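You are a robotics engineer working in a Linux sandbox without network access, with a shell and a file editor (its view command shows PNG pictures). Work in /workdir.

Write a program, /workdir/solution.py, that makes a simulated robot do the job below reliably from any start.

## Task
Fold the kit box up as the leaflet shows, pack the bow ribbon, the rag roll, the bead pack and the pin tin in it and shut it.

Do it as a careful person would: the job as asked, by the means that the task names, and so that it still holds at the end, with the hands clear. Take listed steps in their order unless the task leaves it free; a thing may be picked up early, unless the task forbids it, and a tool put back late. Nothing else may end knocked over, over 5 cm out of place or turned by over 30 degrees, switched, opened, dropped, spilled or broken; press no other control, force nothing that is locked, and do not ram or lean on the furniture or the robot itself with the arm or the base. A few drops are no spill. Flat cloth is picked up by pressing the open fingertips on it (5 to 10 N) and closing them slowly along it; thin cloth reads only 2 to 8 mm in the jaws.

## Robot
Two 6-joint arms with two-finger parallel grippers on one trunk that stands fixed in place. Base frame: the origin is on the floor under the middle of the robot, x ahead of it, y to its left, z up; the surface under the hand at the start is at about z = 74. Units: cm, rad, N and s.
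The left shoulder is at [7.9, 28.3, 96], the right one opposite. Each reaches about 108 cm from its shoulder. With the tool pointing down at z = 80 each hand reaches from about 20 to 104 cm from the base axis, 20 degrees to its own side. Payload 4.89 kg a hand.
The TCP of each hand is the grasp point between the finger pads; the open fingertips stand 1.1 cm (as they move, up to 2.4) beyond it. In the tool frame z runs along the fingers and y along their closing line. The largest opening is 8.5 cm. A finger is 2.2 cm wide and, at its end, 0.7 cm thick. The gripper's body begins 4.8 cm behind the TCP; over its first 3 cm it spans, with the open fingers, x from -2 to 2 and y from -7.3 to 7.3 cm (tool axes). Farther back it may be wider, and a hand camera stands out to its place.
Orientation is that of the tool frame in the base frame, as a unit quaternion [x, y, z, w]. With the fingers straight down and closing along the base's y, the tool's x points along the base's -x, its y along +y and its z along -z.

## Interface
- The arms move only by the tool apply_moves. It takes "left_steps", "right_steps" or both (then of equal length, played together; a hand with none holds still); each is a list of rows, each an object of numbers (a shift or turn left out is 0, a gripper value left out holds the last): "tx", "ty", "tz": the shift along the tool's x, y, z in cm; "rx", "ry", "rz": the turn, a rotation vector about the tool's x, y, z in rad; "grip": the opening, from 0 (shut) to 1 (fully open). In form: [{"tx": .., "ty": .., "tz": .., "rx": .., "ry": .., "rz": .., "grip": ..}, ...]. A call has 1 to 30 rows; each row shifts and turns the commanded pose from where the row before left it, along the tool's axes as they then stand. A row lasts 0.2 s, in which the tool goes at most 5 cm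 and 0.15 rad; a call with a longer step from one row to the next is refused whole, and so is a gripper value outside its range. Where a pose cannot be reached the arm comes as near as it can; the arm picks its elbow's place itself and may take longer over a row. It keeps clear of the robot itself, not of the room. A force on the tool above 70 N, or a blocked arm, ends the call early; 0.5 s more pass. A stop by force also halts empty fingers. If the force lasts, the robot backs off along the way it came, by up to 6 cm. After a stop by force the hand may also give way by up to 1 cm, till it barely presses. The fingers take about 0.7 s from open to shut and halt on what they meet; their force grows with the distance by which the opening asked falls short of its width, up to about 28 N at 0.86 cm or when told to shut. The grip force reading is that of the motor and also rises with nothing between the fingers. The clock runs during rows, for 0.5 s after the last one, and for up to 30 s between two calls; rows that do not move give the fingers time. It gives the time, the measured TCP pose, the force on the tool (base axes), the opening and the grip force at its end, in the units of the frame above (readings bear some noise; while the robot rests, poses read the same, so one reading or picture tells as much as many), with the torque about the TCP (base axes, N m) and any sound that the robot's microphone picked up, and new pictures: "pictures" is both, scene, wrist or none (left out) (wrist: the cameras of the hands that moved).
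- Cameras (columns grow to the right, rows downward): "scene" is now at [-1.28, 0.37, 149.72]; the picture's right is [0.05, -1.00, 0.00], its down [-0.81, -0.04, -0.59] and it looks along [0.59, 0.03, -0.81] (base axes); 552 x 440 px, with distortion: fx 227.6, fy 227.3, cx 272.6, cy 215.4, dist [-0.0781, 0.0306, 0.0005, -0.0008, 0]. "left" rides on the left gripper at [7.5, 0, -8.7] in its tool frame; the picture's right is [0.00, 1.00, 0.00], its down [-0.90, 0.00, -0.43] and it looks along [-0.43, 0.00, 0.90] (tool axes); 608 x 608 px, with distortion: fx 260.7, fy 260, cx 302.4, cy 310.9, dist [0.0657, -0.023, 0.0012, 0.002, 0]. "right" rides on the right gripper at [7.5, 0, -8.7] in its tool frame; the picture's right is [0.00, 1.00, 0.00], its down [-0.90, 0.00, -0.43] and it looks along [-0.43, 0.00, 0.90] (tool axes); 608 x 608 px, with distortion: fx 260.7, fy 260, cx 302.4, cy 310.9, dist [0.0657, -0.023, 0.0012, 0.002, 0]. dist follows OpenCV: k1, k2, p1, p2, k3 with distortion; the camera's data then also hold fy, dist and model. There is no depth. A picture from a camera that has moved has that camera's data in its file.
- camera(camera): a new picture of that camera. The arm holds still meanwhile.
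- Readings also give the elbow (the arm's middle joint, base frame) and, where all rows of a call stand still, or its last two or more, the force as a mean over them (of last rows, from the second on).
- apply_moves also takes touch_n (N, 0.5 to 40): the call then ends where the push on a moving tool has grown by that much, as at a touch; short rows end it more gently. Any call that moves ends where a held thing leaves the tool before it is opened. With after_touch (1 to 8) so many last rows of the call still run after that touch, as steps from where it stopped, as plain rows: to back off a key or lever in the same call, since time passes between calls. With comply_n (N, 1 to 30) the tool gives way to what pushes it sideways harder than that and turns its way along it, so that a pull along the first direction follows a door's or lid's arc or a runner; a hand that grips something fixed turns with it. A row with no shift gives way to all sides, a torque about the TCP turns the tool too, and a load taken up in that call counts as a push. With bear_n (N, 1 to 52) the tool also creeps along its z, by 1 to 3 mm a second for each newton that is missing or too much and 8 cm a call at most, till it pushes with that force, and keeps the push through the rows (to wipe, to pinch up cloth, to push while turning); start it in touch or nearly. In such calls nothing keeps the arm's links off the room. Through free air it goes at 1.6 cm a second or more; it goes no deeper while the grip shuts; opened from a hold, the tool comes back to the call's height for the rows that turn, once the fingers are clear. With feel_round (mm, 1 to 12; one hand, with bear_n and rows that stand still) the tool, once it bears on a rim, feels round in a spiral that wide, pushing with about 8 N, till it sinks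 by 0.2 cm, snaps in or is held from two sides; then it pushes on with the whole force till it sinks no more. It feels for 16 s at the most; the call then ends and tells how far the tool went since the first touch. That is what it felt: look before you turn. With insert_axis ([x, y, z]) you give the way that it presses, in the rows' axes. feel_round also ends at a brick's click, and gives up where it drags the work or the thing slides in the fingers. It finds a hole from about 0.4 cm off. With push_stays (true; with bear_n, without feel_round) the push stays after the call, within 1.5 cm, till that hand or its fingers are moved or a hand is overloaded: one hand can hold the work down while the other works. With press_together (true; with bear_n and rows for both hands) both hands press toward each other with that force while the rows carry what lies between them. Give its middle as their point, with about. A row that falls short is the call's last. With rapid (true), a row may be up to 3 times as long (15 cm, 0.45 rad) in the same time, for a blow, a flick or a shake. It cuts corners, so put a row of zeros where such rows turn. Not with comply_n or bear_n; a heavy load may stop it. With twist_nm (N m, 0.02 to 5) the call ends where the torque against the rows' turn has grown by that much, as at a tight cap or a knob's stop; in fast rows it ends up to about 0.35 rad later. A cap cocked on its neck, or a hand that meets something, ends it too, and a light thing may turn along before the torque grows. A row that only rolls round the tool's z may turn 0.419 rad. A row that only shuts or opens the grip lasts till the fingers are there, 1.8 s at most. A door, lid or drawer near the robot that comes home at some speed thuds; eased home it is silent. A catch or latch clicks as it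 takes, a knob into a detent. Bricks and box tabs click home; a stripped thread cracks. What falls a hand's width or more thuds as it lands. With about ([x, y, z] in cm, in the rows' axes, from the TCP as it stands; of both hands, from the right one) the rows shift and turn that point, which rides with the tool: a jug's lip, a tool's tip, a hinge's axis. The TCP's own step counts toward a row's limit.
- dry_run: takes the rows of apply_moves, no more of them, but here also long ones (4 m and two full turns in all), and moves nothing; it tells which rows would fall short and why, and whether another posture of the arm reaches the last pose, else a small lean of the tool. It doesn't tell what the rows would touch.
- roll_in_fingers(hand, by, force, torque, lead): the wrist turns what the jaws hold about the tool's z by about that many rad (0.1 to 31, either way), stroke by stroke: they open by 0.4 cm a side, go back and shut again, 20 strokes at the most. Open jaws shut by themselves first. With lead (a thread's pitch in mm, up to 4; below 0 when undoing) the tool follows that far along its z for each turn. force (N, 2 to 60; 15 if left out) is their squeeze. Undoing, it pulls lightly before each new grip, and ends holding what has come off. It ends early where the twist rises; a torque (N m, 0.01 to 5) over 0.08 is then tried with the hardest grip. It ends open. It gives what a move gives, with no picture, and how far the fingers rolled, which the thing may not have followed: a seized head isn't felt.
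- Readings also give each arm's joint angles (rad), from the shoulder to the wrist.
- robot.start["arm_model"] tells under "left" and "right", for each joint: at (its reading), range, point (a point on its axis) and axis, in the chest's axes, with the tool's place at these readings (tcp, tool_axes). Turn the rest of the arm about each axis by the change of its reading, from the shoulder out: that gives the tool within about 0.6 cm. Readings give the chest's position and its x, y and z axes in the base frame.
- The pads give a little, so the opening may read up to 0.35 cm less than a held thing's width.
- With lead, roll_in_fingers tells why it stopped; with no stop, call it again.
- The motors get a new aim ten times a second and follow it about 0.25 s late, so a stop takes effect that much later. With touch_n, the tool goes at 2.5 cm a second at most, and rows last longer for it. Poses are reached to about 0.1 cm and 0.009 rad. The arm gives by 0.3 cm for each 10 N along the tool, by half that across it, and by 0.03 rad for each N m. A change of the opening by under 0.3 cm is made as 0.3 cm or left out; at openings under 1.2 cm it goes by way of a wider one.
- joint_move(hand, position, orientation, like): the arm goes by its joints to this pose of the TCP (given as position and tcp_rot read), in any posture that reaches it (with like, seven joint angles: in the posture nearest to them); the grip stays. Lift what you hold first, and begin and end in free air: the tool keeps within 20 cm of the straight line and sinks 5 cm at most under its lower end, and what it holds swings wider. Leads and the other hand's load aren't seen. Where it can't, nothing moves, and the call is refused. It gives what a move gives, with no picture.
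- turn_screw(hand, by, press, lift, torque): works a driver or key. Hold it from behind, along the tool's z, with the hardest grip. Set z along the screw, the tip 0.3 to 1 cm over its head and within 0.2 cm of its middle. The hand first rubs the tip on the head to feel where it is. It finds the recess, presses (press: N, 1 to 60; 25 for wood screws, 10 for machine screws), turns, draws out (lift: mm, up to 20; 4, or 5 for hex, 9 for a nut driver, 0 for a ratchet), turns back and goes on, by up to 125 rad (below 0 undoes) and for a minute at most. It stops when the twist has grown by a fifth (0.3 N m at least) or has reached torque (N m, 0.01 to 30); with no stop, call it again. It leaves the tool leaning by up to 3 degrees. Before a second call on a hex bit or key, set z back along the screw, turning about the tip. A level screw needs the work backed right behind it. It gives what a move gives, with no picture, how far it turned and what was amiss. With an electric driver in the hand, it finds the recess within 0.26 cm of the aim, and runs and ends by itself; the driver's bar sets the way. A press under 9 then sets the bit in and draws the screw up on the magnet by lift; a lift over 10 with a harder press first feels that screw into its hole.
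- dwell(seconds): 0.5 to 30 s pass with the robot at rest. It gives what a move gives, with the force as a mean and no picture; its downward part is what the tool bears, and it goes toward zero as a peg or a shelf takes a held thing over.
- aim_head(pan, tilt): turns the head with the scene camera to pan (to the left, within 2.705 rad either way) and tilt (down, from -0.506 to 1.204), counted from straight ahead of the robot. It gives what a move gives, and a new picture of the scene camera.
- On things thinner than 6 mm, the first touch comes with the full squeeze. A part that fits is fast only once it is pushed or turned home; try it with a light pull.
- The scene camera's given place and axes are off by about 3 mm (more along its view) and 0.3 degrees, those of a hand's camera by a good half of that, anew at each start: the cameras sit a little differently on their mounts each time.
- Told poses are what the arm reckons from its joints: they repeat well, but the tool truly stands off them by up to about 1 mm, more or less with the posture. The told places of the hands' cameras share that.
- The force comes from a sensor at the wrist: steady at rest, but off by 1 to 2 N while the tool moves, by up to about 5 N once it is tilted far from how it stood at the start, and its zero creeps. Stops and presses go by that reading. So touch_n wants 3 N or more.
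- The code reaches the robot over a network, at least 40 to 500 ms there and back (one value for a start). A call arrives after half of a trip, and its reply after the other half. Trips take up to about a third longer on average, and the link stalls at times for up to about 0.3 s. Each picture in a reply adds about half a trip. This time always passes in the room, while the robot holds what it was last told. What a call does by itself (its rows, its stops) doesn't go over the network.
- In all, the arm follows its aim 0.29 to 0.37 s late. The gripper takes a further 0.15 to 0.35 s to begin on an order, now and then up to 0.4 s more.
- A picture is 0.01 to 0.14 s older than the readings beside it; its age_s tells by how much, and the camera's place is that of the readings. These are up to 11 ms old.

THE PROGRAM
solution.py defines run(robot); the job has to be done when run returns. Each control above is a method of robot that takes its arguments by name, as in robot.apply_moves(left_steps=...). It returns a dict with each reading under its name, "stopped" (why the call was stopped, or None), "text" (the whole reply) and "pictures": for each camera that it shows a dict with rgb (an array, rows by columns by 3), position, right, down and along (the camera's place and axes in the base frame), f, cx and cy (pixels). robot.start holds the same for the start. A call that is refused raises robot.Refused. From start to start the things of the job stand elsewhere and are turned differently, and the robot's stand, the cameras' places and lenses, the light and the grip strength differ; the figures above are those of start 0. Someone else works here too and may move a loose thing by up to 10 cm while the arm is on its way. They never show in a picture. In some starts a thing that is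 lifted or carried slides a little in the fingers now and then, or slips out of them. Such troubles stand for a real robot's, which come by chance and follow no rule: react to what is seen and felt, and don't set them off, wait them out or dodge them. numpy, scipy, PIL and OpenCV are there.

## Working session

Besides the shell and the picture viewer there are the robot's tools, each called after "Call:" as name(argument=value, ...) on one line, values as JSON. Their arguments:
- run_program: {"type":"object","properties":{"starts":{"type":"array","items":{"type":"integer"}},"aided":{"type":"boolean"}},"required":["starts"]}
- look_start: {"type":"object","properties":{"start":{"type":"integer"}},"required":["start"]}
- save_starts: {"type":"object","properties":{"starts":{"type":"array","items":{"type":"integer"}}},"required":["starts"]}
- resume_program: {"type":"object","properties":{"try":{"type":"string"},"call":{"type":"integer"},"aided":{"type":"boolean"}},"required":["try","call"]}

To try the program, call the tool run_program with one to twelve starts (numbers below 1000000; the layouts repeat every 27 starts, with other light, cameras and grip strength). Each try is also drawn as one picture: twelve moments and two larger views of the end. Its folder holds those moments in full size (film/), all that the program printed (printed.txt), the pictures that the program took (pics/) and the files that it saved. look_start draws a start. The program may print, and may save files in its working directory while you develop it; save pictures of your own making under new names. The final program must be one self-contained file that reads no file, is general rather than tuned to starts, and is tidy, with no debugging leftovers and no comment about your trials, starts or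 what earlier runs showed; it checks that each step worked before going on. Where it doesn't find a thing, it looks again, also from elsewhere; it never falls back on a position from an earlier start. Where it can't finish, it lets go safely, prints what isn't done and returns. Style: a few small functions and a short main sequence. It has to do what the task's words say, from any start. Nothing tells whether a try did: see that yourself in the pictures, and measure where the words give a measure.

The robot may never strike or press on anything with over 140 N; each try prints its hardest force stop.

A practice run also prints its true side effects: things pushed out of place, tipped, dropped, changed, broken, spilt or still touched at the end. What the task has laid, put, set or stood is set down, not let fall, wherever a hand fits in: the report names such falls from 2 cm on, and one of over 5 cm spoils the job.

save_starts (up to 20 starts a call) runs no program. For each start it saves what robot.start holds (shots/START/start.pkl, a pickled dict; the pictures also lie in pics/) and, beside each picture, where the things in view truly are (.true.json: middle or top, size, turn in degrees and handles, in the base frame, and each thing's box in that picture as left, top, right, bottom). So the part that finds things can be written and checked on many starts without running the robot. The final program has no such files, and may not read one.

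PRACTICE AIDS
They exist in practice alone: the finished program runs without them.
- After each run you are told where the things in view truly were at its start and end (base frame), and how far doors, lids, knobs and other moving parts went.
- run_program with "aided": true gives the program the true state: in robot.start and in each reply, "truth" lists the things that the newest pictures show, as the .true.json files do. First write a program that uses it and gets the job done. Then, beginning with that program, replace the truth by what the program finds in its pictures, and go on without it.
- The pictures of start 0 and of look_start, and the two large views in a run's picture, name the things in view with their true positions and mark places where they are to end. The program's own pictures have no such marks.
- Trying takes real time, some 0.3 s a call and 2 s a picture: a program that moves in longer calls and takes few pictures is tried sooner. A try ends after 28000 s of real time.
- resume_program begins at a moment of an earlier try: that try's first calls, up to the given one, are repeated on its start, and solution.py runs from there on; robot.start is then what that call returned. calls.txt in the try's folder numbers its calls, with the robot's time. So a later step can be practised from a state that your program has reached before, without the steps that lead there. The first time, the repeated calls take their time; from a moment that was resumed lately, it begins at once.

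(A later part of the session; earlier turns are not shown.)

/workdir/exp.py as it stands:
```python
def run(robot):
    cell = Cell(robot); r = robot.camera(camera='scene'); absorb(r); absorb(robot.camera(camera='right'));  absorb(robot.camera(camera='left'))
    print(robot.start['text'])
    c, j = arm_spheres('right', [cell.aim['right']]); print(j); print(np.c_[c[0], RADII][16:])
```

```bash
cd /workdir && ls && cat mk.sh p.sh && cat src/a_geom.py
```

```text
devutil.py
exp.py
exp_ear.py
exp_roll1.py
exp_roll2.py
exp_roll3.py
exp_roll4.py
exp_tip.py
lib.py
m1.png
m2.png
mk.sh
old_c_fold.py
p.sh
parts.py
pics
runs
shots
show_truth.py
solution.py
src
start0
t1.py
t2.py
t3.py
t4.py
cd /workdir && cat src/[a-c]_*.py src/dev.py exp.py > solution.py && python3 -m pyflakes solution.py 2>/dev/null; python3 -c "import ast;ast.parse(open('solution.py').read())"
d=$(ls -d /workdir/runs/* | tail -${2:-1} | head -1); cut -c1-${1:-170} $d/printed.txt
"""Fold the kit box, pack the four goods and shut the lid.

One hand pins the card to the table while the other sweeps a panel past its
place, so that it springs back to the wanted angle.  Units: cm, degrees, N.
"""
import itertools
import re

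import cv2
import numpy as np
from scipy import ndimage, sparse
from scipy.optimize import least_squares
from scipy.sparse.csgraph import dijkstra
from scipy.spatial import cKDTree
from scipy.spatial.distance import cdist
from scipy.spatial.transform import Rotation

X, Y, Z = np.eye(3)
TABLE = 74.0
SIDE = {'left': 1, 'right': -1}
OTHER = {'left': 'right', 'right': 'left'}


class Failed(Exception):
    """A step cannot be done."""


# ---------------------------------------------------------------- geometry

def sin(a):
    return np.sin(np.radians(a))


def cos(a):
    return np.cos(np.radians(a))


def unit(v):
    return v / np.linalg.norm(v, axis=-1, keepdims=True)


def rot(axis, angle):
    x, y, z = axis
    k = np.array([[0, -z, y], [z, 0, -x], [-y, x, 0]])
    return np.eye(3) + sin(angle) * k + (1 - cos(angle)) * k @ k


def heading(angle):
    return cos(angle) * X + sin(angle) * Y


def upright(x):
    """Tool axes with the fingers down and the camera toward x."""
    return np.column_stack([x, np.cross(-Z, x), -Z])


def tip_length(gap):
    """How far the fingertips stand beyond the TCP."""
    return 0.96 * np.sqrt(5.715 ** 2 - (gap / 2 - 0.49) ** 2) - 3.042


def tip_corners(R, gap=0.0):
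    half = gap / 2 + 0.5
    return np.array([[1.1, half, 0], [1.1, -half, 0], [-1.1, half, 0], [-1.1, -half, 0]]) @ R.T


def raised(pose, by):
    """A pose is (point between the fingertips, tool axes, opening)."""
    return pose[0] + by * Z, pose[1], pose[2]


def gaping(pose, gap):
    return pose[0], pose[1], gap


def backed(pose, by):
    return pose[0] - by * pose[1][:, 2], pose[1], pose[2]


def turned(pose, point, axis, angle):
    R = rot(axis, angle)
    return point + R @ (pose[0] - point), R @ pose[1], pose[2]


def stack(poses):
    return tuple(np.array(part, float) for part in zip(*poses))


# ---------------------------------------------------------------- arm model

def shoulder(hand):
    return np.array([6.0, 42.0 * SIDE[hand], 96.0])


def wrist_axes(hand, tip, z, gap):
    """Wrist centre, normal of the arm's plane and axis of the fifth joint."""
    w = tip - (24.2 + tip_length(gap))[:, None] * z
    v = w - shoulder(hand)
    a = np.arctan2(v[:, 1], v[:, 0]) + np.arcsin(np.clip(13.4 * SIDE[hand] / np.hypot(v[:, 0], v[:, 1]), -1, 1))
    n = np.column_stack([-np.sin(a), np.cos(a), 0 * a])
    return w, n, unit(np.cross(z, n))


def wrist_roll(hand, tip, R, gap):
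    e = wrist_axes(hand, tip, R[:, :, 2], gap)[2]
    return np.arctan2((e * R[:, :, 1]).sum(1), -(e * R[:, :, 0]).sum(1))


# Spheres of the hand: x, y, z in the tool's axes, radius, and how y follows the opening.
FINGER = [(0, 0.3, 1.3, 0.8, 0.5), (0, 0.5, -0.3, 1.0, 0.5), (0, 1.3, -2.6, 1.5, 0.47),
          (0, 3.2, -4.6, 1.6, 0.33), (0, 5.0, -6.5, 1.6, 0.14), (0, 2.2, -9.0, 2.5, 0.25)]
HAND = np.array([(x, s * y, z, r, s * k) for x, y, z, r, k in FINGER for s in (1, -1)]
                + [(0, 0, -6.8, 2.4, 0), (8.5, 0, -10.2, 2.2, 0), (5.3, 0, -11.7, 1.4, 0), (-3.8, 0, -10.4, 2.4, 0)]
                + [(0, 0, z, 4.1, 0) for z in (-13, -16.5, -20, -24, -28)])
TIPS = 4
RADII = np.r_[HAND[:, 3], [4.3] * 6, [4.6] * 8, [6.2] * 9]


def arm_spheres(hand, poses):
    """Sphere centres from the fingertips to the shoulder, and the room left in the joints."""
    tip, R, gap = stack(poses)
    z, side, home = R[:, :, 2], SIDE[hand], shoulder(hand)
    local = np.repeat(HAND[None, :, :3], len(tip), 0)
    local[:, :, 1] += gap[:, None] * HAND[:, 4]
    local[:, :, 2] -= np.where(HAND[:, 2] > -5, 2.4, tip_length(gap)[:, None])
    w, n, e = wrist_axes(hand, tip, z, gap)
    inward = -side * n
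    wrist = w - 10 * e - 12.7 * inward
    v = wrist - 0.7 * inward - home
    far = np.linalg.norm(v, axis=1)
    along = np.clip((far ** 2 + 42.5 ** 2 - 39.2 ** 2) / (2 * far), -42.5, 42.5)
    elbow = home + unit(v) * along[:, None] + np.cross(unit(v), n) * np.sqrt(42.5 ** 2 - along ** 2)[:, None]
    links = [w - 6 * e, w - 11.5 * e] + [wrist + k * inward for k in (8.5, 4, 0, -2)]
    links += [wrist + (elbow - wrist) * t for t in np.linspace(0.12, 0.88, 8)]
    links += [elbow, elbow + 7 * inward] + [elbow + (home - elbow) * t + 13.8 * inward for t in np.linspace(0, 1, 6)]
    links.append(home + 0 * w)
    centres = np.concatenate([tip[:, None] + local @ R.transpose(0, 2, 1), np.stack(links, 1)], 1)
    roll = np.abs(wrist_roll(hand, tip, R, gap))
    return centres, np.min([81.0 - far, far - 17, 20 * (2.98 - roll)], 0)


def apart(a, b, ra=RADII, rb=RADII):
    """Least distance between two sets of spheres, each for several poses."""
    gaps = cdist(a.reshape(-1, 3), b.reshape(-1, 3)) - np.tile(ra, len(a))[:, None] - np.tile(rb, len(b))
    return gaps.min()


def blend(hand, a, b):
    """Poses from a to b on a straight line, rolling the wrist the way that its joint allows."""
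    tip, R, gap = stack([a, b])
    roll = wrist_roll(hand, tip, R, gap)
    turn = abs(roll[1] - roll[0]) + np.linalg.norm(R[1, :, 2] - R[0, :, 2])
    t = np.linspace(0, 1, 2 + int(max(np.linalg.norm(tip[1] - tip[0]) / 3.3, turn / 0.1)))
    tips = tip[0] + np.outer(t, tip[1] - tip[0])
    z = unit(R[0, :, 2] + np.outer(t, R[1, :, 2] - R[0, :, 2]))
    gaps = np.full(len(t), gap[1])
    back = -wrist_axes(hand, tips, z, gaps)[2]
    f = (roll[0] + t * (roll[1] - roll[0]))[:, None]
    x = np.cos(f) * back + np.sin(f) * np.cross(z, back)
    return list(zip(tips, np.stack([x, np.cross(z, x), z], 2), gaps))[1:-1] + [b]


# ---------------------------------------------------------------- the box

def box_panels():
    """name: (parent, point on the crease, way from the crease, outline), all on the flat blank."""
    def strip(half, y0, y1):
        return [(-half, y0), (-half, y1), (half, y1), (half, y0)]
    panels = {'base': (None, (0, 0), Y, strip(10.15, -9.16, 9.16)),
              'front': ('base', (0, -9.16), -Y, strip(10, -9.16, -14.46)),
              'top': ('front', (0, -14.46), -Y, strip(10, -14.46, -15.14)),
              'inner': ('top', (0, -15.14), -Y, strip(9.85, -15.14, -20.35)),
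              'back': ('base', (0, 9.16), Y, strip(10, 9.16, 14.45)),
              'lid': ('back', (0, 14.45), Y, strip(9.7, 14.45, 31.75)),
              'flap': ('lid', (0, 31.75), Y, [(-9.3, 31.75), (-8.2, 36.25), (8.2, 36.25), (9.3, 31.75)])}
    wing = [(9.7, 15), (12.3, 17), (13.7, 19), (14.2, 20.5), (14.2, 29.3), (9.7, 31)]
    ear = [(10.4, 8.82), (10.4, 14.7), (14.4, 14.7), (15.4, 12.7), (15.4, 8.82)]
    for name, s in (('left', -1), ('right', 1)):
        panels[name + ' side'] = ('base', (10.15 * s, 0), s * X, [(x * s, y) for x, y in (
            (10.15, -8.82), (15.5, -8.82), (15.5, 8.82), (10.15, 8.82))])
        panels[name + ' wing'] = ('lid', (9.7 * s, 24.5), s * X, [(x * s, y) for x, y in wing])
        for end, t in (('front', -1), ('back', 1)):
            panels[f'{name} {end} ear'] = (name + ' side', (12.9 * s, 8.82 * t), t * Y, [(x * s, y * t) for x, y in ear])
    return {name: (parent, np.r_[crease, 0.15], way, np.c_[outline, np.full(len(outline), 0.15)])
            for name, (parent, crease, way, outline) in panels.items()}


PANELS = box_panels()


def folded(name, angles):
    """Turn and shift that take a panel from the flat blank to its place in the box frame."""
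    parent, crease, way, _ = PANELS[name]
    if parent is None:
        return np.eye(3), np.zeros(3)
    R, t = folded(parent, angles)
    turn = rot(np.cross(way, Z), angles[name])
    return R @ turn, R @ (crease - turn @ crease) + t


def on_panel(name, angles, points):
    R, t = folded(name, angles)
    return points @ R.T + t


def trace(outline, step):
    """Points along an open polyline."""
    return np.concatenate([np.linspace(a, b, 2 + int(np.linalg.norm(b - a) / step))
                           for a, b in zip(outline, outline[1:])])


def card_cloud(angles, skip=()):
    """Points on the panels that stand off the table."""
    points = [np.full((1, 3), -99.0)]
    for name, (_, _, _, outline) in PANELS.items():
        if name not in skip:
            middle = outline.mean(0)
            rings = [middle + k * (trace(np.r_[outline, outline[:1]], 0.7) - middle) for k in (1, 0.66, 0.33)]
            points.append(on_panel(name, angles, np.concatenate(rings)))
    points = np.concatenate(points)
    return points[np.abs(points[:, 2]) > 0.8]
```

```bash
cd /workdir && cat src/b_rig.py src/c_fold.py src/dev.py
```

```text
# ---------------------------------------------------------------- the robot and what it knows

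class Cell:
    """The robot with its commanded poses, the box's state and the things to keep clear of."""

    def __init__(self, robot):
        self.robot, self.reply = robot, robot.start
        self.aim = {hand: self.measured(hand) for hand in SIDE}
        self.origin, self.yaw = np.array([0, 0, TABLE]), 0.0
        self.angles = dict.fromkeys(PANELS, 0.0)
        self.fixtures = np.zeros((1, 3))

    def measured(self, hand):
        R = Rotation.from_quat(self.reply[hand + '_tcp_rot']).as_matrix()
        gap = float(np.clip(self.reply[hand + '_finger_gap'], 0, 8.5))
        return self.reply[hand + '_position'] + tip_length(gap) * R[:, 2], R, gap

    def force(self, hand):
        return np.array(self.reply[hand + '_wrist_force'], float)

    def place(self, points):
        """Box frame to base frame."""
        return points @ rot(Z, self.yaw).T + self.origin

    def world(self, poses):
        B = rot(Z, self.yaw)
        return [(B @ tip + self.origin, B @ R, gap) for tip, R, gap in poses]

    def rows(self, hand, poses, step):
        """Rows for apply_moves, each with the number of the pose that it leads to."""
        for k, ((tip0, R0, gap0), (tip1, R1, gap1)) in enumerate(zip([self.aim[hand]] + poses, poses)):
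            shift = tip1 - tip_length(gap1) * R1[:, 2] - tip0 + tip_length(gap0) * R0[:, 2]
            turn = Rotation.from_matrix(R0.T @ R1).as_rotvec()
            n = 1 + int(max(np.linalg.norm(shift) / step, np.linalg.norm(turn) / 0.145))
            for i in range(n):
                axes = R0 @ Rotation.from_rotvec(turn * i / n).as_matrix()
                values = np.r_[axes.T @ shift / n, turn / n, gap1 / 8.5]
                yield k, dict(zip(('tx', 'ty', 'tz', 'rx', 'ry', 'rz', 'grip'), map(float, values)))

    def move(self, hand, poses, step=4.5, holding=False, **options):
        """Go through poses of the base frame; tells whether the last one was reached."""
        numbers, rows = zip(*self.rows(hand, poses, step))
        for i in range(0, len(rows), 30):
            self.reply = self.robot.apply_moves(**{hand + '_steps': list(rows[i:i + 30])}, **options)
            done = not self.reply['stopped'] and 'out of reach' not in self.reply['text']
            if not done:
                break
        note(self, hand, done, options)
        if done and 'bear_n' not in options:
            self.aim[hand] = poses[-1]
            return True
        tip, R, gap = self.measured(hand)
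        self.aim[hand] = tip + (tip_length(poses[-1][2]) - tip_length(gap)) * R[:, 2], R, poses[-1][2]
        lost = re.search(r'row (\d+).*left the tool', self.reply['text'])
        if lost and not holding:
            return self.move(hand, poses[numbers[min(i + int(lost[1]), len(rows) - 1)]:], step, **options)
        return done

    def work(self, hand, poses, step=4.5, **options):
        """Go through poses of the box frame, all the way."""
        if not self.move(hand, self.world(poses), step, **options):
            raise Failed(f'the {hand} arm was stopped: {self.reply["stopped"] or "out of reach"}')

    def obstacles(self, skip=()):
        return cKDTree(np.r_[self.fixtures, self.place(card_cloud(self.angles, skip))])

    def room(self, hand, poses, obstacles):
        """Spheres of the arm at these poses, and for each pose the least margin to things and joint ends."""
        centres, joints = arm_spheres(hand, poses)
        things = obstacles.query(centres[:, :35], distance_upper_bound=12)[0] - RADII[:35]
        things[:, :TIPS] += 1.0
        table = centres[:, TIPS:, 2] - RADII[TIPS:] - TABLE
        own = np.linalg.norm(centres[:, :23, None] - centres[:, None, 38:], axis=3) - RADII[:23, None] - RADII[38:]
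        return centres, np.min([joints, things.min(1), table.min(1), own.min((1, 2)) - 1], 0)

    def travel(self, hand, goal):
        """Go to a pose of the base frame through free air, round the other arm if need be."""
        start, obstacles = self.aim[hand], self.obstacles()
        other = arm_spheres(OTHER[hand], [self.aim[OTHER[hand]]])[0]

        def clearance(path):
            centres, room = self.room(hand, path, obstacles)
            return min(room.min(), apart(centres, other) - 1)
        wanted = min(1.5, clearance([start]), clearance([goal])) - 0.2
        middle, best = (start[0] + goal[0]) / 2, (-np.inf, None)
        back = unit((shoulder(hand) - middle) * [1, 1, 0])
        detours = [[]] + [[(middle + up * Z + near * back + aside * SIDE[hand] * np.cross(back, Z), R, goal[2])]
                          for aside in (0, 12, 24, -12) for near in (0, 12, -12, 24) for up in (0, 8, 16)
                          for R in (goal[1], start[1])]
        for via in detours:
            stops = [start] + via + [goal]
            path = [pose for a, b in zip(stops, stops[1:]) for pose in blend(hand, a, b)]
            best = max(best, (clearance(path), path), key=lambda item: item[0])
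            if best[0] >= wanted:
                break
        if best[0] < min(wanted, 0) - 0.5:
            raise Failed(f'no free way for the {hand} arm')
        if not self.move(hand, best[1]):
            raise Failed(f'the {hand} arm was stopped on its way')

    def park(self, hand):
        """Swing an arm aside, clear of the box and of the other arm."""
        way = (self.origin - shoulder(hand)) * [1, 1, 0]
        way = rot(Z, 42 * SIDE[hand]) @ unit(way)
        tip = shoulder(hand) + 48 * way + 8 * Z
        self.travel(hand, (tip, upright(-way), self.aim[hand][2]))

    def plan(self, jobs, pins=None, skip=(), fits=lambda job, pin: True):
        """Choose a hand, its path and the other hand's pin with the most room all round.

        jobs and pins are lists of (cost, poses in the box frame, ...).
        """
        def ranked(hand, options, obstacles):
            paths = [self.world(option[1]) for option in options]
            centres, room = self.room(hand, sum(paths, []), obstacles)
            cuts = np.cumsum([len(path) for path in paths])[:-1]
            rated = [(min(r.min(), 2.5) - option[0], r.min(), c[:, :35], option)
                     for option, c, r in zip(options, np.split(centres, cuts), np.split(room, cuts))]
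            return sorted(rated, key=lambda item: -item[0])
        best, soft, hard = (-np.inf,), self.obstacles(skip), self.obstacles()
        for hand in SIDE:
            holds = ranked(OTHER[hand], pins, hard)[:150] if pins else []
            for score, room, centres, job in ranked(hand, jobs, soft)[:80]:
                if not pins and score > best[0]:
                    best = score, room, hand, job, None
                for pin_score, pin_room, pin_centres, pin in holds:
                    least = min(room, pin_room, 2.5)
                    if least - job[0] - pin[0] > best[0] and fits(job, pin):
                        least = min(least, apart(centres, pin_centres, RADII[:35], RADII[:35]) - 0.5)
                        best = max(best, (least - job[0] - pin[0], least, hand, job, pin), key=lambda item: item[0])
        print('   plan', best[2], 'room %.1f' % best[1])
        if best[1] < 0.5: explain(self, best[2], self.world(best[3][1]), soft)
        if best[1] < -0.3:
            raise Failed('no way to place the hands')
        return best[2:]


# ---------------------------------------------------------------- folding

def pin_options(spots, gaps=(8.0,)):
    """Open fingertips on the card, leaning about their closing line with the camera on top."""
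    options = []
    for (x, y), way, lean, gap in itertools.product(spots, range(0, 360, 30), (10, 25, 38), gaps):
        R = rot(np.cross(Z, heading(way)), lean) @ upright(-heading(way))
        pose = np.array([x, y, 0.3 + 1.1 * sin(lean)]) - 1.1 * cos(lean) * heading(way), R, gap
        options.append((lean / 100 + (8 - gap) / 10, [pose, raised(pose, 7)], np.array([x, y, 0]), way, lean))
    return options


def press(cell, hand, pose, force=40):
    """Pin the card; the push stays while the other hand works."""
    cell.travel(hand, cell.world([raised(pose, 7)])[0])
    cell.work(hand, [raised(pose, 1.5), raised(pose, 0.05)], step=2)
    down = [float(v) for v in pose[1].T @ -Z]
    cell.move(hand, [cell.aim[hand]] * 8, bear_n=force, push_stays=True, insert_axis=down)


def release(cell, hand, by=7):
    goal = raised(cell.aim[hand], by)
    if not cell.move(hand, [raised(cell.aim[hand], 1.5), goal], step=2):
        cell.move(hand, [goal], step=2)


def astride(crease, u, R0, inner, tilt, gap):
    """Jaws across a crease, tilted inward, with the inner fingertip at (out, up) of it."""
    R = rot(np.cross(u, Z), tilt) @ R0
    out, up = np.array(inner) + gap / 2 * np.array([cos(tilt), sin(tilt)])
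    return crease * [1, 1, 0] + out * u + up * Z + 1.1 * np.sign(np.round(R0[2, 0], 3)) * R[:, 0], R, gap


def stroke(site, length, start, push=1.1, squeeze=0.6):
    """One finger pins the card, the other sticks to a low panel's edge and lifts it as the hand tilts."""
    inset, height = 7.9 - length * cos(start), max(length * sin(start), 0.2)
    poses = [astride(*site, (-inset, 0.3), -2, 8.5)]
    for tilt in np.r_[-2, -2, np.arange(-2, 20, 1.5)]:
        tip = np.array([-inset, 0.3 + 0.7 * sin(max(tilt, 0))])
        foot = tip + height * np.array([-sin(tilt), cos(tilt)]) - [0, 0.15]
        along = foot @ [cos(tilt), sin(tilt)]
        gap = np.sqrt(along ** 2 + length ** 2 - foot @ foot) - along
        poses.append(astride(*site, tip + [squeeze / 2 + push * sin(tilt), -push], tilt, gap - squeeze))
    return poses


def scoop(site, length, start, over):
    """Pinch a panel between its edge and its inner face, so that it stands up in the jaws, and tilt it over."""
    height = min(length * sin(start) - 0.3, 2.4)

    def at(angle, gap):
        width = (0.3 + height * cos(angle)) / sin(angle)
        middle = length * cos(angle) + 0.15 * sin(angle) - width / 2
        return astride(*site, (middle - gap / 2, length * sin(angle) - height - SINK), 0, gap)
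    angles = np.arange(start, 90.1, 0.5)
    widths = (0.3 + height * cos(angles)) / sin(angles)
    gaps = np.arange(widths[0] - LEAD, 1.2, -0.33)
    poses = [at(start, widths[0] + 1.2)] + [at(start, gaps[0] if len(gaps) else 0.0)] * 3
    angle = start
    for gap in gaps[1:]:
        poses.append(at(angle, gap))
        angle = np.interp(-gap - LEAD, -widths, angles)
        poses += [at(angle, gap)]
    poses += [at(a, 0.0) for a in np.r_[angle, np.linspace(angle, 90, 10)]]
    radius = length - height - SINK / 2
    return poses, [astride(*site, (-radius * sin(t), 0.15 + radius * cos(t)), t, 0.0) for t in np.linspace(0, over - 90, 12)]


def topple(site, length, start, over):
    """Shut fingertips press on a standing panel's edge and lead it down inward."""
    return [astride(*site, (length * cos(a), 0.15 + length * sin(a) + 0.15 * abs(cos(a)) - np.interp(a, [90, 130], [0.35, 0.15])), 0, 0.0)
            for a in np.r_[start, np.linspace(start, over, 20)]]


def fold_up(cell, name, length, over, places):
    """Lift a wall, wing or flap and bend it over, till it stands by itself."""
    _, middle, u, _ = PANELS[name]
    across = np.cross(Z, u)
    family = [n for n in PANELS if name in (n, PANELS[n][0])]
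    jobs = []
    for t, camera, lean in itertools.product(places, (1, -1), (-24, -12, 0, 12, 24)):
        site = middle + t * across, u, rot(u, lean) @ upright(camera * across)
        path = stroke(site, length, 0, 0, 0)
        jobs.append((abs(lean) / 15 + abs(t) / 10, [raised(path[0], 7), path[0], path[-1], scoop(site, length, 20, TILT)[1][-1]], site))
    hand, (_, path, site), _ = cell.plan(jobs, skip=family)
    cell.park(OTHER[hand])
    cell.travel(hand, cell.world(path[:1])[0])
    for _ in range(9):
        start = max(cell.angles[name], 0)
        if length * sin(start) < EDGE:
            first, *poses = stroke(site, length, start)
            cell.work(hand, [raised(first, 3), raised(first, 0.5), raised(first, -1.1)], step=2)
            cell.move(hand, cell.world(poses))
            report(cell, hand, 'stroke', name)
            cell.move(hand, cell.world([raised(poses[-1], 1.1)[:2] + (8.5,)] * 3 + [raised(first, 6)]))
        elif start < 74:
            (first, *poses), tilts = scoop(site, length, start, TILT)
            cell.work(hand, [raised(first, 5), raised(first, 1.0), first], step=2)
            cell.move(hand, cell.world(poses))
            report(cell, hand, 'scooped f %.1f' % cell.reply[hand + '_finger_force'], name)
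            cell.move(hand, cell.world(tilts))
            report(cell, hand, 'tilted', name)
            if over < 150:
                cell.robot.dwell(seconds=30)
            cell.move(hand, cell.world(tilts[::-2] + [tilts[0]] + [tilts[0][:2] + (4.0,)] * 3 + [raised(tilts[0], 5)[:2] + (4.0,)]))
        elif over < 150:
            return
        else:
            poses = topple(site, length, start, over)
            cell.work(hand, [raised(poses[0], 3)] * 4 + [raised(poses[0], 0.8)], step=2)
            cell.move(hand, cell.world(poses))
            report(cell, hand, 'toppled', name)
            cell.move(hand, cell.world([raised(p, 0.5) for p in poses[:4:-2]] + [raised(poses[0], 6)]))
            report(cell, hand, '     rest', name)
            true_state(cell)
            return
        report(cell, hand, '     rest', name)
        true_state(cell)
    raise Failed(f'the {name} does not stand')


def ear_grip(name, angles, turn, camera):
    """Jaws on an ear's faces, with the fingers along its crease."""
    _, crease, way, _ = PANELS[name]
    out = np.sign(crease[0]) * X
    R, t = folded(name, {**angles, name: turn})
    x = camera * way
    grip = R @ (np.array([12.75 * out[0], crease[1], 0.15]) + 4.6 * way) + t, R @ np.column_stack([x, np.cross(-out, x), -out]), 0.0
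    return grip


def fold_ear(cell, name, over=150):
    start, side = cell.angles[name], PANELS[name][0]
    corner = PANELS[name][1] * Y + PANELS[side][1] * X
    jobs = []
    for camera in (1, -1):
        path = [ear_grip(name, cell.angles, a, camera) for a in np.linspace(start, over, 24)]
        jobs.append((0, [backed(gaping(path[0], 3), 7)] + path[::4] + path[-1:], path))
    hand, (_, (above, *_), path), _ = cell.plan(jobs, skip=[name, side])
    cell.park(OTHER[hand])
    cell.travel(hand, cell.world([above])[0])
    cell.work(hand, [gaping(path[0], 3)] + path[:1] * 5, step=2)
    lifted = [raised(turned(pose, corner, X, 1.5 * np.sign(corner[1])), 0.25) for pose in path]
    cell.work(hand, lifted)
    report(cell, hand, 'roll', name, side)
    end = int(np.interp(85, [start, over], [0, 23]))
    free = gaping(path[end], 3)
    cell.work(hand, lifted[:end:-1] + [path[end]] + [free] * 4 + [backed(free, 7)])
    report(cell, hand, '   rest', name, side); true_state(cell)


def tip_over(cell, over=99):
    """Hold a side wall and tip the box forward, so that the table folds the front wall."""
    jobs = []
    for name, camera, lean in itertools.product(('left side', 'right side'), (1, -1), (35, 45, 55, 65)):
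        _, crease, way, _ = PANELS[name]
        R, t = folded(name, cell.angles)
        x = camera * Y
        grip = R @ (crease + 2.8 * way) + t, R @ np.column_stack([x, np.cross(-way, x), -way]), 0.0
        grip = turned(grip, backed(grip, 1.2)[0], R @ Z * np.sign(R[0, 2]), -lean)
        path = [raised(turned(grip, PANELS['front'][1], X, a), 0.05) for a in np.linspace(0, over, 26)]
        above = gaping((grip[0] + 6 * R @ way, *grip[1:]), 3)
        jobs.append((abs(lean - 45) / 30, [above] + path[::5], path))
    hand, (_, (above, *_), path), _ = cell.plan(jobs, skip=PANELS)
    cell.park(OTHER[hand])
    cell.travel(hand, cell.world([above])[0])
    cell.work(hand, [gaping(path[0], 3)] + path[:1] * 5, step=2)
    cell.work(hand, path)
    report(cell, hand, 'tipped', *ROLL)
    cell.work(hand, path[::-1] + [gaping(path[0], 3)] * 4 + [above])
    report(cell, hand, '   rest', *ROLL); true_state(cell)


ROLL = ('front', 'top', 'inner')


def on_inner(front, top, inner, along, lift):
    return on_panel('inner', dict(zip(ROLL, (front, top, inner))), np.array([0, -15.14 - along, -lift]))


def finger_on(state, camera):
    """state: the three creases, distance along the inner wall, lift off it, lean, gap, finger (-1 outer, 1 inner)."""
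    *place, lean, gap, finger = state
    turn = rot(X, -lean)
    return on_inner(*place) - finger * gap / 2 * turn @ Y, turn @ upright(camera * X), gap


def gripping(front, top, inner, along, gap=0):
    return front, top, inner, along, -0.15, front + top + inner - 90, gap, 0


def squeezing(front, top, inner, less):
    """One fingertip on the inner wall and one on the front wall, equally far from their fold."""
    span = on_inner(front, top, inner, 3.5, 0) - on_panel('front', {'front': front}, np.array([0, -11, 0]))
    return front, top, inner, 3.5, -0.2, -np.degrees(np.arctan2(span[2], span[1])), np.linalg.norm(span) - less, 1


def through(keys, camera, n):
    keys = np.array(keys, float)
    return [finger_on(s, camera) for a, b in zip(keys, keys[1:]) for s in np.linspace(a, b, n + 1)[1:]]


# ---------------------------------------------------------------- DEV
np.set_printoptions(precision=2, suppress=True, linewidth=200)
TRUE = {}
TNAME = {'front': 'front wall', 'top': 'wall top', 'inner': 'inner wall', 'back': 'back wall', 'flap': 'lid flap', 'left wing': 'left lid wing', 'right wing': 'right lid wing'}
def absorb(reply):
    tr = reply.get('truth') or []
    if isinstance(tr, dict): tr = tr.get('things', [])
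    new = {t['name']: t for t in tr}; TRUE.update(new)
    if reply.get('pictures'): NEW.clear(); NEW.update(new)
    return new
def note(cell, hand, done, options):
    absorb(cell.reply)
    extra = [l for l in cell.reply['text'].split('\n') if not l.startswith(('time', 'left_', 'right_', 'chest', 'head', 'left joints', 'right joints')) and 'changed by as much' not in l]
    if extra and ('bear_n' not in options or not done): print('   !', hand, ' | '.join(extra)[:300])
def report(cell, hand, tag, *names):
    new = absorb(cell.robot.camera(camera=hand)); B = rot(Z, cell.yaw)
    if any('kit box ' + TNAME.get(n, n) not in new for n in names): new.update(absorb(cell.robot.camera(camera=OTHER[hand])))
    print(f"[{cell.reply['time']:.0f}] {tag}:", ' '.join(f"{n}={new['kit box ' + TNAME.get(n, n)]['now']}" for n in dict.fromkeys(names) if 'kit box ' + TNAME.get(n, n) in new),
          'err', (cell.measured(hand)[0] - cell.aim[hand][0]) @ B, 'F', cell.force(hand) @ B, 'gap', cell.reply[hand + '_finger_gap'], cell.origin[:2], '%.1f' % cell.yaw)
def true_state(cell):
    for hand in ('scene', 'left', 'right'):
        absorb(cell.robot.camera(camera=hand)) if hand == 'scene' and not NEW else None
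    for n in PANELS:
        t = TRUE.get('kit box ' + TNAME.get(n, n))
        if t: cell.angles[n] = t['now']
    P, Q = [], []
    for n, (parent, crease, way, _) in PANELS.items():
        t = NEW.get('kit box ' + TNAME.get(n, n) if parent else 'kit box')
        if t and n in PIVOT: P.append(on_panel(parent or 'base', cell.angles, np.array([*PIVOT[n], 0.15]))[:2]); Q.append(t.get('pivot', t['centre'])[:2])
    P, Q = np.array(P), np.array(Q)
    if len(P) < 3: print('   few truths', len(P)); return
    p, q = P - P.mean(0), Q - Q.mean(0)
    cell.yaw = np.degrees(np.arctan2((p[:, 0] * q[:, 1] - p[:, 1] * q[:, 0]).sum(), (p * q).sum()))
    cell.origin = np.r_[Q.mean(0) - rot(Z, cell.yaw)[:2, :2] @ P.mean(0), TABLE]
NEW = {}
PIVOT = {'base': (0, 0), 'front': (0, -9.16), 'top': (0, -14.46), 'inner': (0, -15.14), 'back': (0, 9.16), 'lid': (0, 14.45), 'flap': (0, 31.75), 'left side': (-10.15, 0), 'right side': (10.15, 0), 'left wing': (-9.7, 23.1), 'right wing': (9.7, 23.1),
 'left front ear': (-12.88, -8.82), 'right front ear': (12.88, -8.82), 'left back ear': (-12.88, 8.82), 'right back ear': (12.88, 8.82)}
def true_fixtures(cell, leaflet):
    pts = [np.array([[16, y, z] for y in range(-58, 59, 2) for z in (72, 76, 80)], float)]
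    for n in ('goods board', 'bow ribbon', 'rag roll', 'bead pack', 'pin tin'):
        if n in TRUE:
            t = TRUE[n]; s = t['size']
            pts.append(np.array([[a, b, s[2] / 2] for a in np.linspace(-s[0] / 2, s[0] / 2, 12) for b in np.linspace(-s[1] / 2, s[1] / 2, 30)]) @ rot(Z, t['yaw']).T + t['centre'])
    x, y, yaw = leaflet
    pts.append(np.array([[a, s * 9.65 * (1 - z / 26.5), z] for a in np.linspace(-21, 21, 22) for z in np.linspace(0, 26.5, 15) for s in (1, -1)]) @ rot(Z, yaw).T + [x, y, TABLE])
    cell.fixtures = np.concatenate(pts)
def explain(cell, hand, poses, obstacles):
    centres, joints = arm_spheres(hand, poses)
    things = obstacles.query(centres[:, :35], distance_upper_bound=12)[0] - RADII[:35]; things[:, :TIPS] += 1
    table = centres[:, TIPS:, 2] - RADII[TIPS:] - TABLE
    print('      joints', joints, 'things', things.min(1), things.argmin(1), 'table', table.min(1))
```

```bash
cd /workdir && cat exp.py; echo ------; cat exp_roll3.py; echo ------; cat exp_roll4.py; echo -----; tail -80 runs/052_start14/solution.py
```

```text
def run(robot):
    cell = Cell(robot); r = robot.camera(camera='scene'); absorb(r); absorb(robot.camera(camera='right'));  absorb(robot.camera(camera='left'))
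    print(robot.start['text'])
    c, j = arm_spheres('right', [cell.aim['right']]); print(j); print(np.c_[c[0], RADII][16:])
------
LEAD, SINK, TILT, EDGE = 0.4, 0.5, 149, 1.7
def true_state2(cell):
    import copy
    c = copy.copy(cell); c.angles = dict(cell.angles); true_state(c); print('      slid', ((c.origin - cell.origin) @ rot(Z, cell.yaw))[:2], '%.1f' % (c.yaw - cell.yaw))

def roll_in(cell, hand, camera):
    f, t, i = [cell.angles[n] for n in ROLL]
    def go(tag, keys, n):
        cell.move(hand, cell.world(through(keys, camera, n))); report(cell, hand, tag, *ROLL, 'left front ear', 'left side'); true_state2(cell)
    cell.park(OTHER[hand])
    cell.travel(hand, cell.world([finger_on(gripping(f, t, i, 9, 3), camera)])[0])
    cell.work(hand, [finger_on(gripping(f, t, i, 3.3, 3), camera)] + [finger_on(gripping(f, t, i, 3.3), camera)] * 5, step=2)
    k = [gripping(f, t, i, 3.3), gripping(88, 12, 12, 3.3), gripping(91, 35, 29, 3.3)]
    go('up', k[:2], 12); go('over', k[1:], 10)
    k = [(91, 35, 29, 3.3, 0, 65, 0.3, -1), (91, 36, 30, 3.3, 0, 64, 3.0, -1), (91, 42, 33, 3.3, 0, 20, 3, -1), (91, 45, 35, 3.3, 0, -15, 3, -1),
         (91, 45, 35, 3.3, 0, -15, 0, -1), (91, 45, 35, 3.3, 0, 0, 0, 1), (91, 45, 38, 3.3, 0, -2, 3, 1),
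         (90, 90, 25, 3.3, -0.3, 18, 3, 1), (90, 70, 15, 3.3, 0, 0, 3, 1), (90, 70, 15, 3.3, 0, -2, 6.5, 1), (90, 72, 16, 3.3, 0, -35, 6.5, 1),
         squeezing(90, 76, 18, 0.2), squeezing(90, 90, 35, 0.5), squeezing(90, 90, 60, 0.5), squeezing(90, 90, 80, 0.5), (90, 90, 90, 3.5, -0.5, 0, 0, 1)]
    print(np.array(k))
    for a, b, tag, n in zip(k, k[1:], 'open swing upright shut rock spread press back wide lean touch down1 down2 down3 down4'.split(), (8, 10, 8, 10, 5, 10, 10, 8, 10, 8, 4, 8, 8, 6, 6)):
        go(tag, [a, b], n)
    end = finger_on(k[-1], camera)
    cell.move(hand, cell.world([end] * 3 + [raised(end, -0.8)] * 3)); report(cell, hand, 'pinch', *ROLL, 'left front ear', 'left side')
    op = gaping(end, 5)
    cell.move(hand, cell.world([end] + [op] * 4 + [raised(op, 9)])); report(cell, hand, '  rest', *ROLL, 'left front ear', 'right front ear', 'left side', 'right side')

def run(robot):
    cell = Cell(robot); absorb(robot.start); absorb(robot.camera(camera='scene')); true_state(cell); true_fixtures(cell, (103.5, 10.9, -40))
    roll_in(cell, 'right', 1)
------
LEAD, SINK, TILT, EDGE = 0.4, 0.5, 149, 1.7
def true_state2(cell):
    import copy
    c = copy.copy(cell); c.angles = dict(cell.angles); true_state(c); print('      slid', ((c.origin - cell.origin) @ rot(Z, cell.yaw))[:2], '%.1f' % (c.yaw - cell.yaw))

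def roll_in(cell, hand, camera):
    f, t, i = [cell.angles[n] for n in ROLL]
    def go(tag, keys, n):
        cell.move(hand, cell.world(through(keys, camera, n))); report(cell, hand, tag, *ROLL, 'left front ear', 'left side'); true_state2(cell)
    cell.park(OTHER[hand])
    cell.travel(hand, cell.world([finger_on(gripping(f, t, i, 9, 3), camera)])[0])
    cell.work(hand, [finger_on(gripping(f, t, i, 3.3, 3), camera)] + [finger_on(gripping(f, t, i, 3.3), camera)] * 5, step=2)
    k = [gripping(f, t, i, 3.3), gripping(88, 12, 12, 3.3), gripping(91, 35, 29, 3.3)]
    go('up', k[:2], 12); go('over', k[1:], 10)
    k = [(91, 35, 29, 3.3, 0, 65, 0.3, -1), (91, 36, 30, 3.3, 0, 64, 3.0, -1), (91, 42, 33, 3.3, 0, 20, 3, -1), (91, 45, 35, 3.3, 0, -15, 3, -1),
         (91, 45, 35, 3.3, 0, -15, 0, -1), (91, 45, 35, 3.3, 0, 0, 0, 1), (91, 45, 38, 3.3, 0, -2, 3, 1),
         (90, 90, 25, 3.3, -0.3, 18, 3, 1), (90, 70, 15, 3.3, 0, 0, 3, 1), (90, 70, 15, 3.3, 0, -2, 6.5, 1), (90, 72, 16, 3.3, 0, -35, 6.5, 1),
         squeezing(90, 76, 18, 0.2), squeezing(90, 90, 35, 0.5), squeezing(90, 90, 60, 0.5), squeezing(90, 90, 80, 0.5), (90, 90, 90, 3.5, -0.5, 0, 0, 1)]
    print(np.array(k))
    for a, b, tag, n in zip(k, k[1:], 'open swing upright shut rock spread press back wide lean touch down1 down2 down3 down4'.split(), (8, 10, 8, 10, 5, 10, 10, 8, 10, 8, 4, 8, 8, 6, 6)):
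        go(tag, [a, b], n)
    end = finger_on(k[-1], camera)
    cell.move(hand, cell.world([end] * 3 + [raised(end, -0.8)] * 3)); report(cell, hand, 'pinch', *ROLL, 'left front ear', 'left side')
    op = gaping(end, 5)
    cell.move(hand, cell.world([end] + [op] * 4 + [raised(op, 9)])); report(cell, hand, '  rest', *ROLL, 'left front ear', 'right front ear', 'left side', 'right side')


def run(robot):
    cell = Cell(robot); absorb(robot.start); absorb(robot.camera(camera='scene'))
    cell.origin = np.array([69.04, -9.26, 74]); cell.yaw = -133.9
    hand = 'right'
    def at(z, gap, lean=0, y=-8.82): return np.array([0, y + max(gap - 1, 0) / 2, z]), rot(X, -lean) @ upright(X), gap
    def go(tag, poses):
        cell.move(hand, cell.world(poses)); report(cell, hand, tag + ' f %.0f' % cell.reply['right_finger_force'], *ROLL, 'left side')
    go('open', [at(2.2, 3.2)] * 4)
    go('low', [at(0.9, 3.2)] * 4)
    go('shut', [at(0.8, g) for g in (2.8, 2.4, 2, 1.6, 1.2, 0, 0, 0, 0, 0, 0)])
    for lean in (-6, 0, 5, 0):
        go(f'lean {lean}', [at(0.8, 0, lean)] * 3)
    go('push', [at(0.0, 0, 0)] * 3)
    go('rest', [at(0.8, 0, 0)] + [at(0.8, 5, 0, -10.8)] * 4 + [at(9, 5, 0, -10.8)])
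-----
TRUE = {}
TNAME = {'front': 'front wall', 'top': 'wall top', 'inner': 'inner wall', 'back': 'back wall', 'flap': 'lid flap', 'left wing': 'left lid wing', 'right wing': 'right lid wing'}
def absorb(reply):
    tr = reply.get('truth') or []
    if isinstance(tr, dict): tr = tr.get('things', [])
    new = {t['name']: t for t in tr}; TRUE.update(new)
    if reply.get('pictures'): NEW.clear(); NEW.update(new)
    return new
def note(cell, hand, done, options):
    absorb(cell.reply)
    extra = [l for l in cell.reply['text'].split('\n') if not l.startswith(('time', 'left_', 'right_', 'chest', 'head', 'left joints', 'right joints')) and 'changed by as much' not in l]
    if extra and ('bear_n' not in options or not done): print('   !', hand, ' | '.join(extra)[:300])
def report(cell, hand, tag, *names):
    new = absorb(cell.robot.camera(camera=hand)); B = rot(Z, cell.yaw)
    if any('kit box ' + TNAME.get(n, n) not in new for n in names): new.update(absorb(cell.robot.camera(camera=OTHER[hand])))
    print(f"[{cell.reply['time']:.0f}] {tag}:", ' '.join(f"{n}={new['kit box ' + TNAME.get(n, n)]['now']}" for n in dict.fromkeys(names) if 'kit box ' + TNAME.get(n, n) in new),
          'err', (cell.measured(hand)[0] - cell.aim[hand][0]) @ B, 'F', cell.force(hand) @ B, 'gap', cell.reply[hand + '_finger_gap'], cell.origin[:2], '%.1f' % cell.yaw)
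def true_state(cell):
    for hand in ('scene', 'left', 'right'):
        absorb(cell.robot.camera(camera=hand)) if hand == 'scene' and not NEW else None
    for n in PANELS:
        t = TRUE.get('kit box ' + TNAME.get(n, n))
        if t: cell.angles[n] = t['now']
    P, Q = [], []
    for n, (parent, crease, way, _) in PANELS.items():
        t = NEW.get('kit box ' + TNAME.get(n, n) if parent else 'kit box')
        if t and n in PIVOT: P.append(on_panel(parent or 'base', cell.angles, np.array([*PIVOT[n], 0.15]))[:2]); Q.append(t.get('pivot', t['centre'])[:2])
    P, Q = np.array(P), np.array(Q)
    if len(P) < 3: print('   few truths', len(P)); return
    p, q = P - P.mean(0), Q - Q.mean(0)
    cell.yaw = np.degrees(np.arctan2((p[:, 0] * q[:, 1] - p[:, 1] * q[:, 0]).sum(), (p * q).sum()))
    cell.origin = np.r_[Q.mean(0) - rot(Z, cell.yaw)[:2, :2] @ P.mean(0), TABLE]
NEW = {}
PIVOT = {'base': (0, 0), 'front': (0, -9.16), 'top': (0, -14.46), 'inner': (0, -15.14), 'back': (0, 9.16), 'lid': (0, 14.45), 'flap': (0, 31.75), 'left side': (-10.15, 0), 'right side': (10.15, 0), 'left wing': (-9.7, 23.1), 'right wing': (9.7, 23.1),
 'left front ear': (-12.88, -8.82), 'right front ear': (12.88, -8.82), 'left back ear': (-12.88, 8.82), 'right back ear': (12.88, 8.82)}
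def true_fixtures(cell, leaflet):
    pts = [np.array([[16, y, z] for y in range(-58, 59, 2) for z in (72, 76, 80)], float)]
    for n in ('goods board', 'bow ribbon', 'rag roll', 'bead pack', 'pin tin'):
        if n in TRUE:
            t = TRUE[n]; s = t['size']
            pts.append(np.array([[a, b, s[2] / 2] for a in np.linspace(-s[0] / 2, s[0] / 2, 12) for b in np.linspace(-s[1] / 2, s[1] / 2, 30)]) @ rot(Z, t['yaw']).T + t['centre'])
    x, y, yaw = leaflet
    pts.append(np.array([[a, s * 9.65 * (1 - z / 26.5), z] for a in np.linspace(-21, 21, 22) for z in np.linspace(0, 26.5, 15) for s in (1, -1)]) @ rot(Z, yaw).T + [x, y, TABLE])
    cell.fixtures = np.concatenate(pts)
def explain(cell, hand, poses, obstacles):
    centres, joints = arm_spheres(hand, poses)
    things = obstacles.query(centres[:, :35], distance_upper_bound=12)[0] - RADII[:35]; things[:, :TIPS] += 1
    table = centres[:, TIPS:, 2] - RADII[TIPS:] - TABLE
    print('      joints', joints, 'things', things.min(1), things.argmin(1), 'table', table.min(1))
LEAD, SINK, TILT, EDGE = 0.4, 0.5, 146, 1.7
def pack_true(cell, name, spot):
    t = TRUE[name]; c = np.array(t['centre'], float); c[2] = 75.3
    width = min(t['size'][:2]); yaw = TRUE['goods board']['yaw']
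    B = rot(Z, -cell.yaw)
    jobs = []
    for a, b in itertools.product((0, 180) if name == 'bead pack' else (0, 45, 90, 135, 180, 225, 270, 315), (1, -1)):
        take = B @ (c - cell.origin), B @ upright(heading(yaw + a)), width + 2
        put = np.array([*spot, 0.75]), upright(b * Y), width + 1
        jobs.append((0, [raised(take, 9), take, raised(put, 9), put]))
    hand, (_, (over, take, above, put)), _ = cell.plan(jobs)
    cell.park(OTHER[hand])
    cell.travel(hand, cell.world([over])[0]); f0 = cell.robot.dwell(seconds=1)[hand + '_wrist_force']
    held = width - 1.5
    cell.work(hand, [take] + [gaping(take, held)] * 5 + [gaping(over, held)]); print(name, cell.reply[hand + '_finger_gap'], cell.reply[hand + '_finger_force'], np.array(cell.robot.dwell(seconds=1)[hand + '_wrist_force']) - f0)
    cell.travel(hand, cell.world([gaping(above, held)])[0])
    cell.work(hand, [gaping(put, held)] + [put] * 4 + [above], step=2.5)

def run(robot):
    cell = Cell(robot); absorb(robot.start); absorb(robot.camera(camera='scene')); true_state(cell)
    fix = lambda: true_fixtures(cell, (103.5, 10.9, -40))
    fix()
    fold_up(cell, 'left wing', 4.5, 168, (0,))
    fold_up(cell, 'right wing', 4.5, 168, (0,))
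    fold_up(cell, 'flap', 4.5, 172, (0,))
    cell.park('right'); cell.park('left'); absorb(robot.camera(camera='scene')); true_state(cell)
    for name, spot in zip(('bow ribbon', 'rag roll', 'bead pack', 'pin tin'), ((3.6, 4), (3.6, -3), (-3.6, 4), (-3.6, -3))):
        t = TRUE.pop(name); fix(); TRUE[name] = t
        cell.fixtures = cell.fixtures[cell.fixtures[:, 2] > 75.1]
        pack_true(cell, name, spot); TRUE.pop(name)
    absorb(robot.camera(camera='scene'))
```

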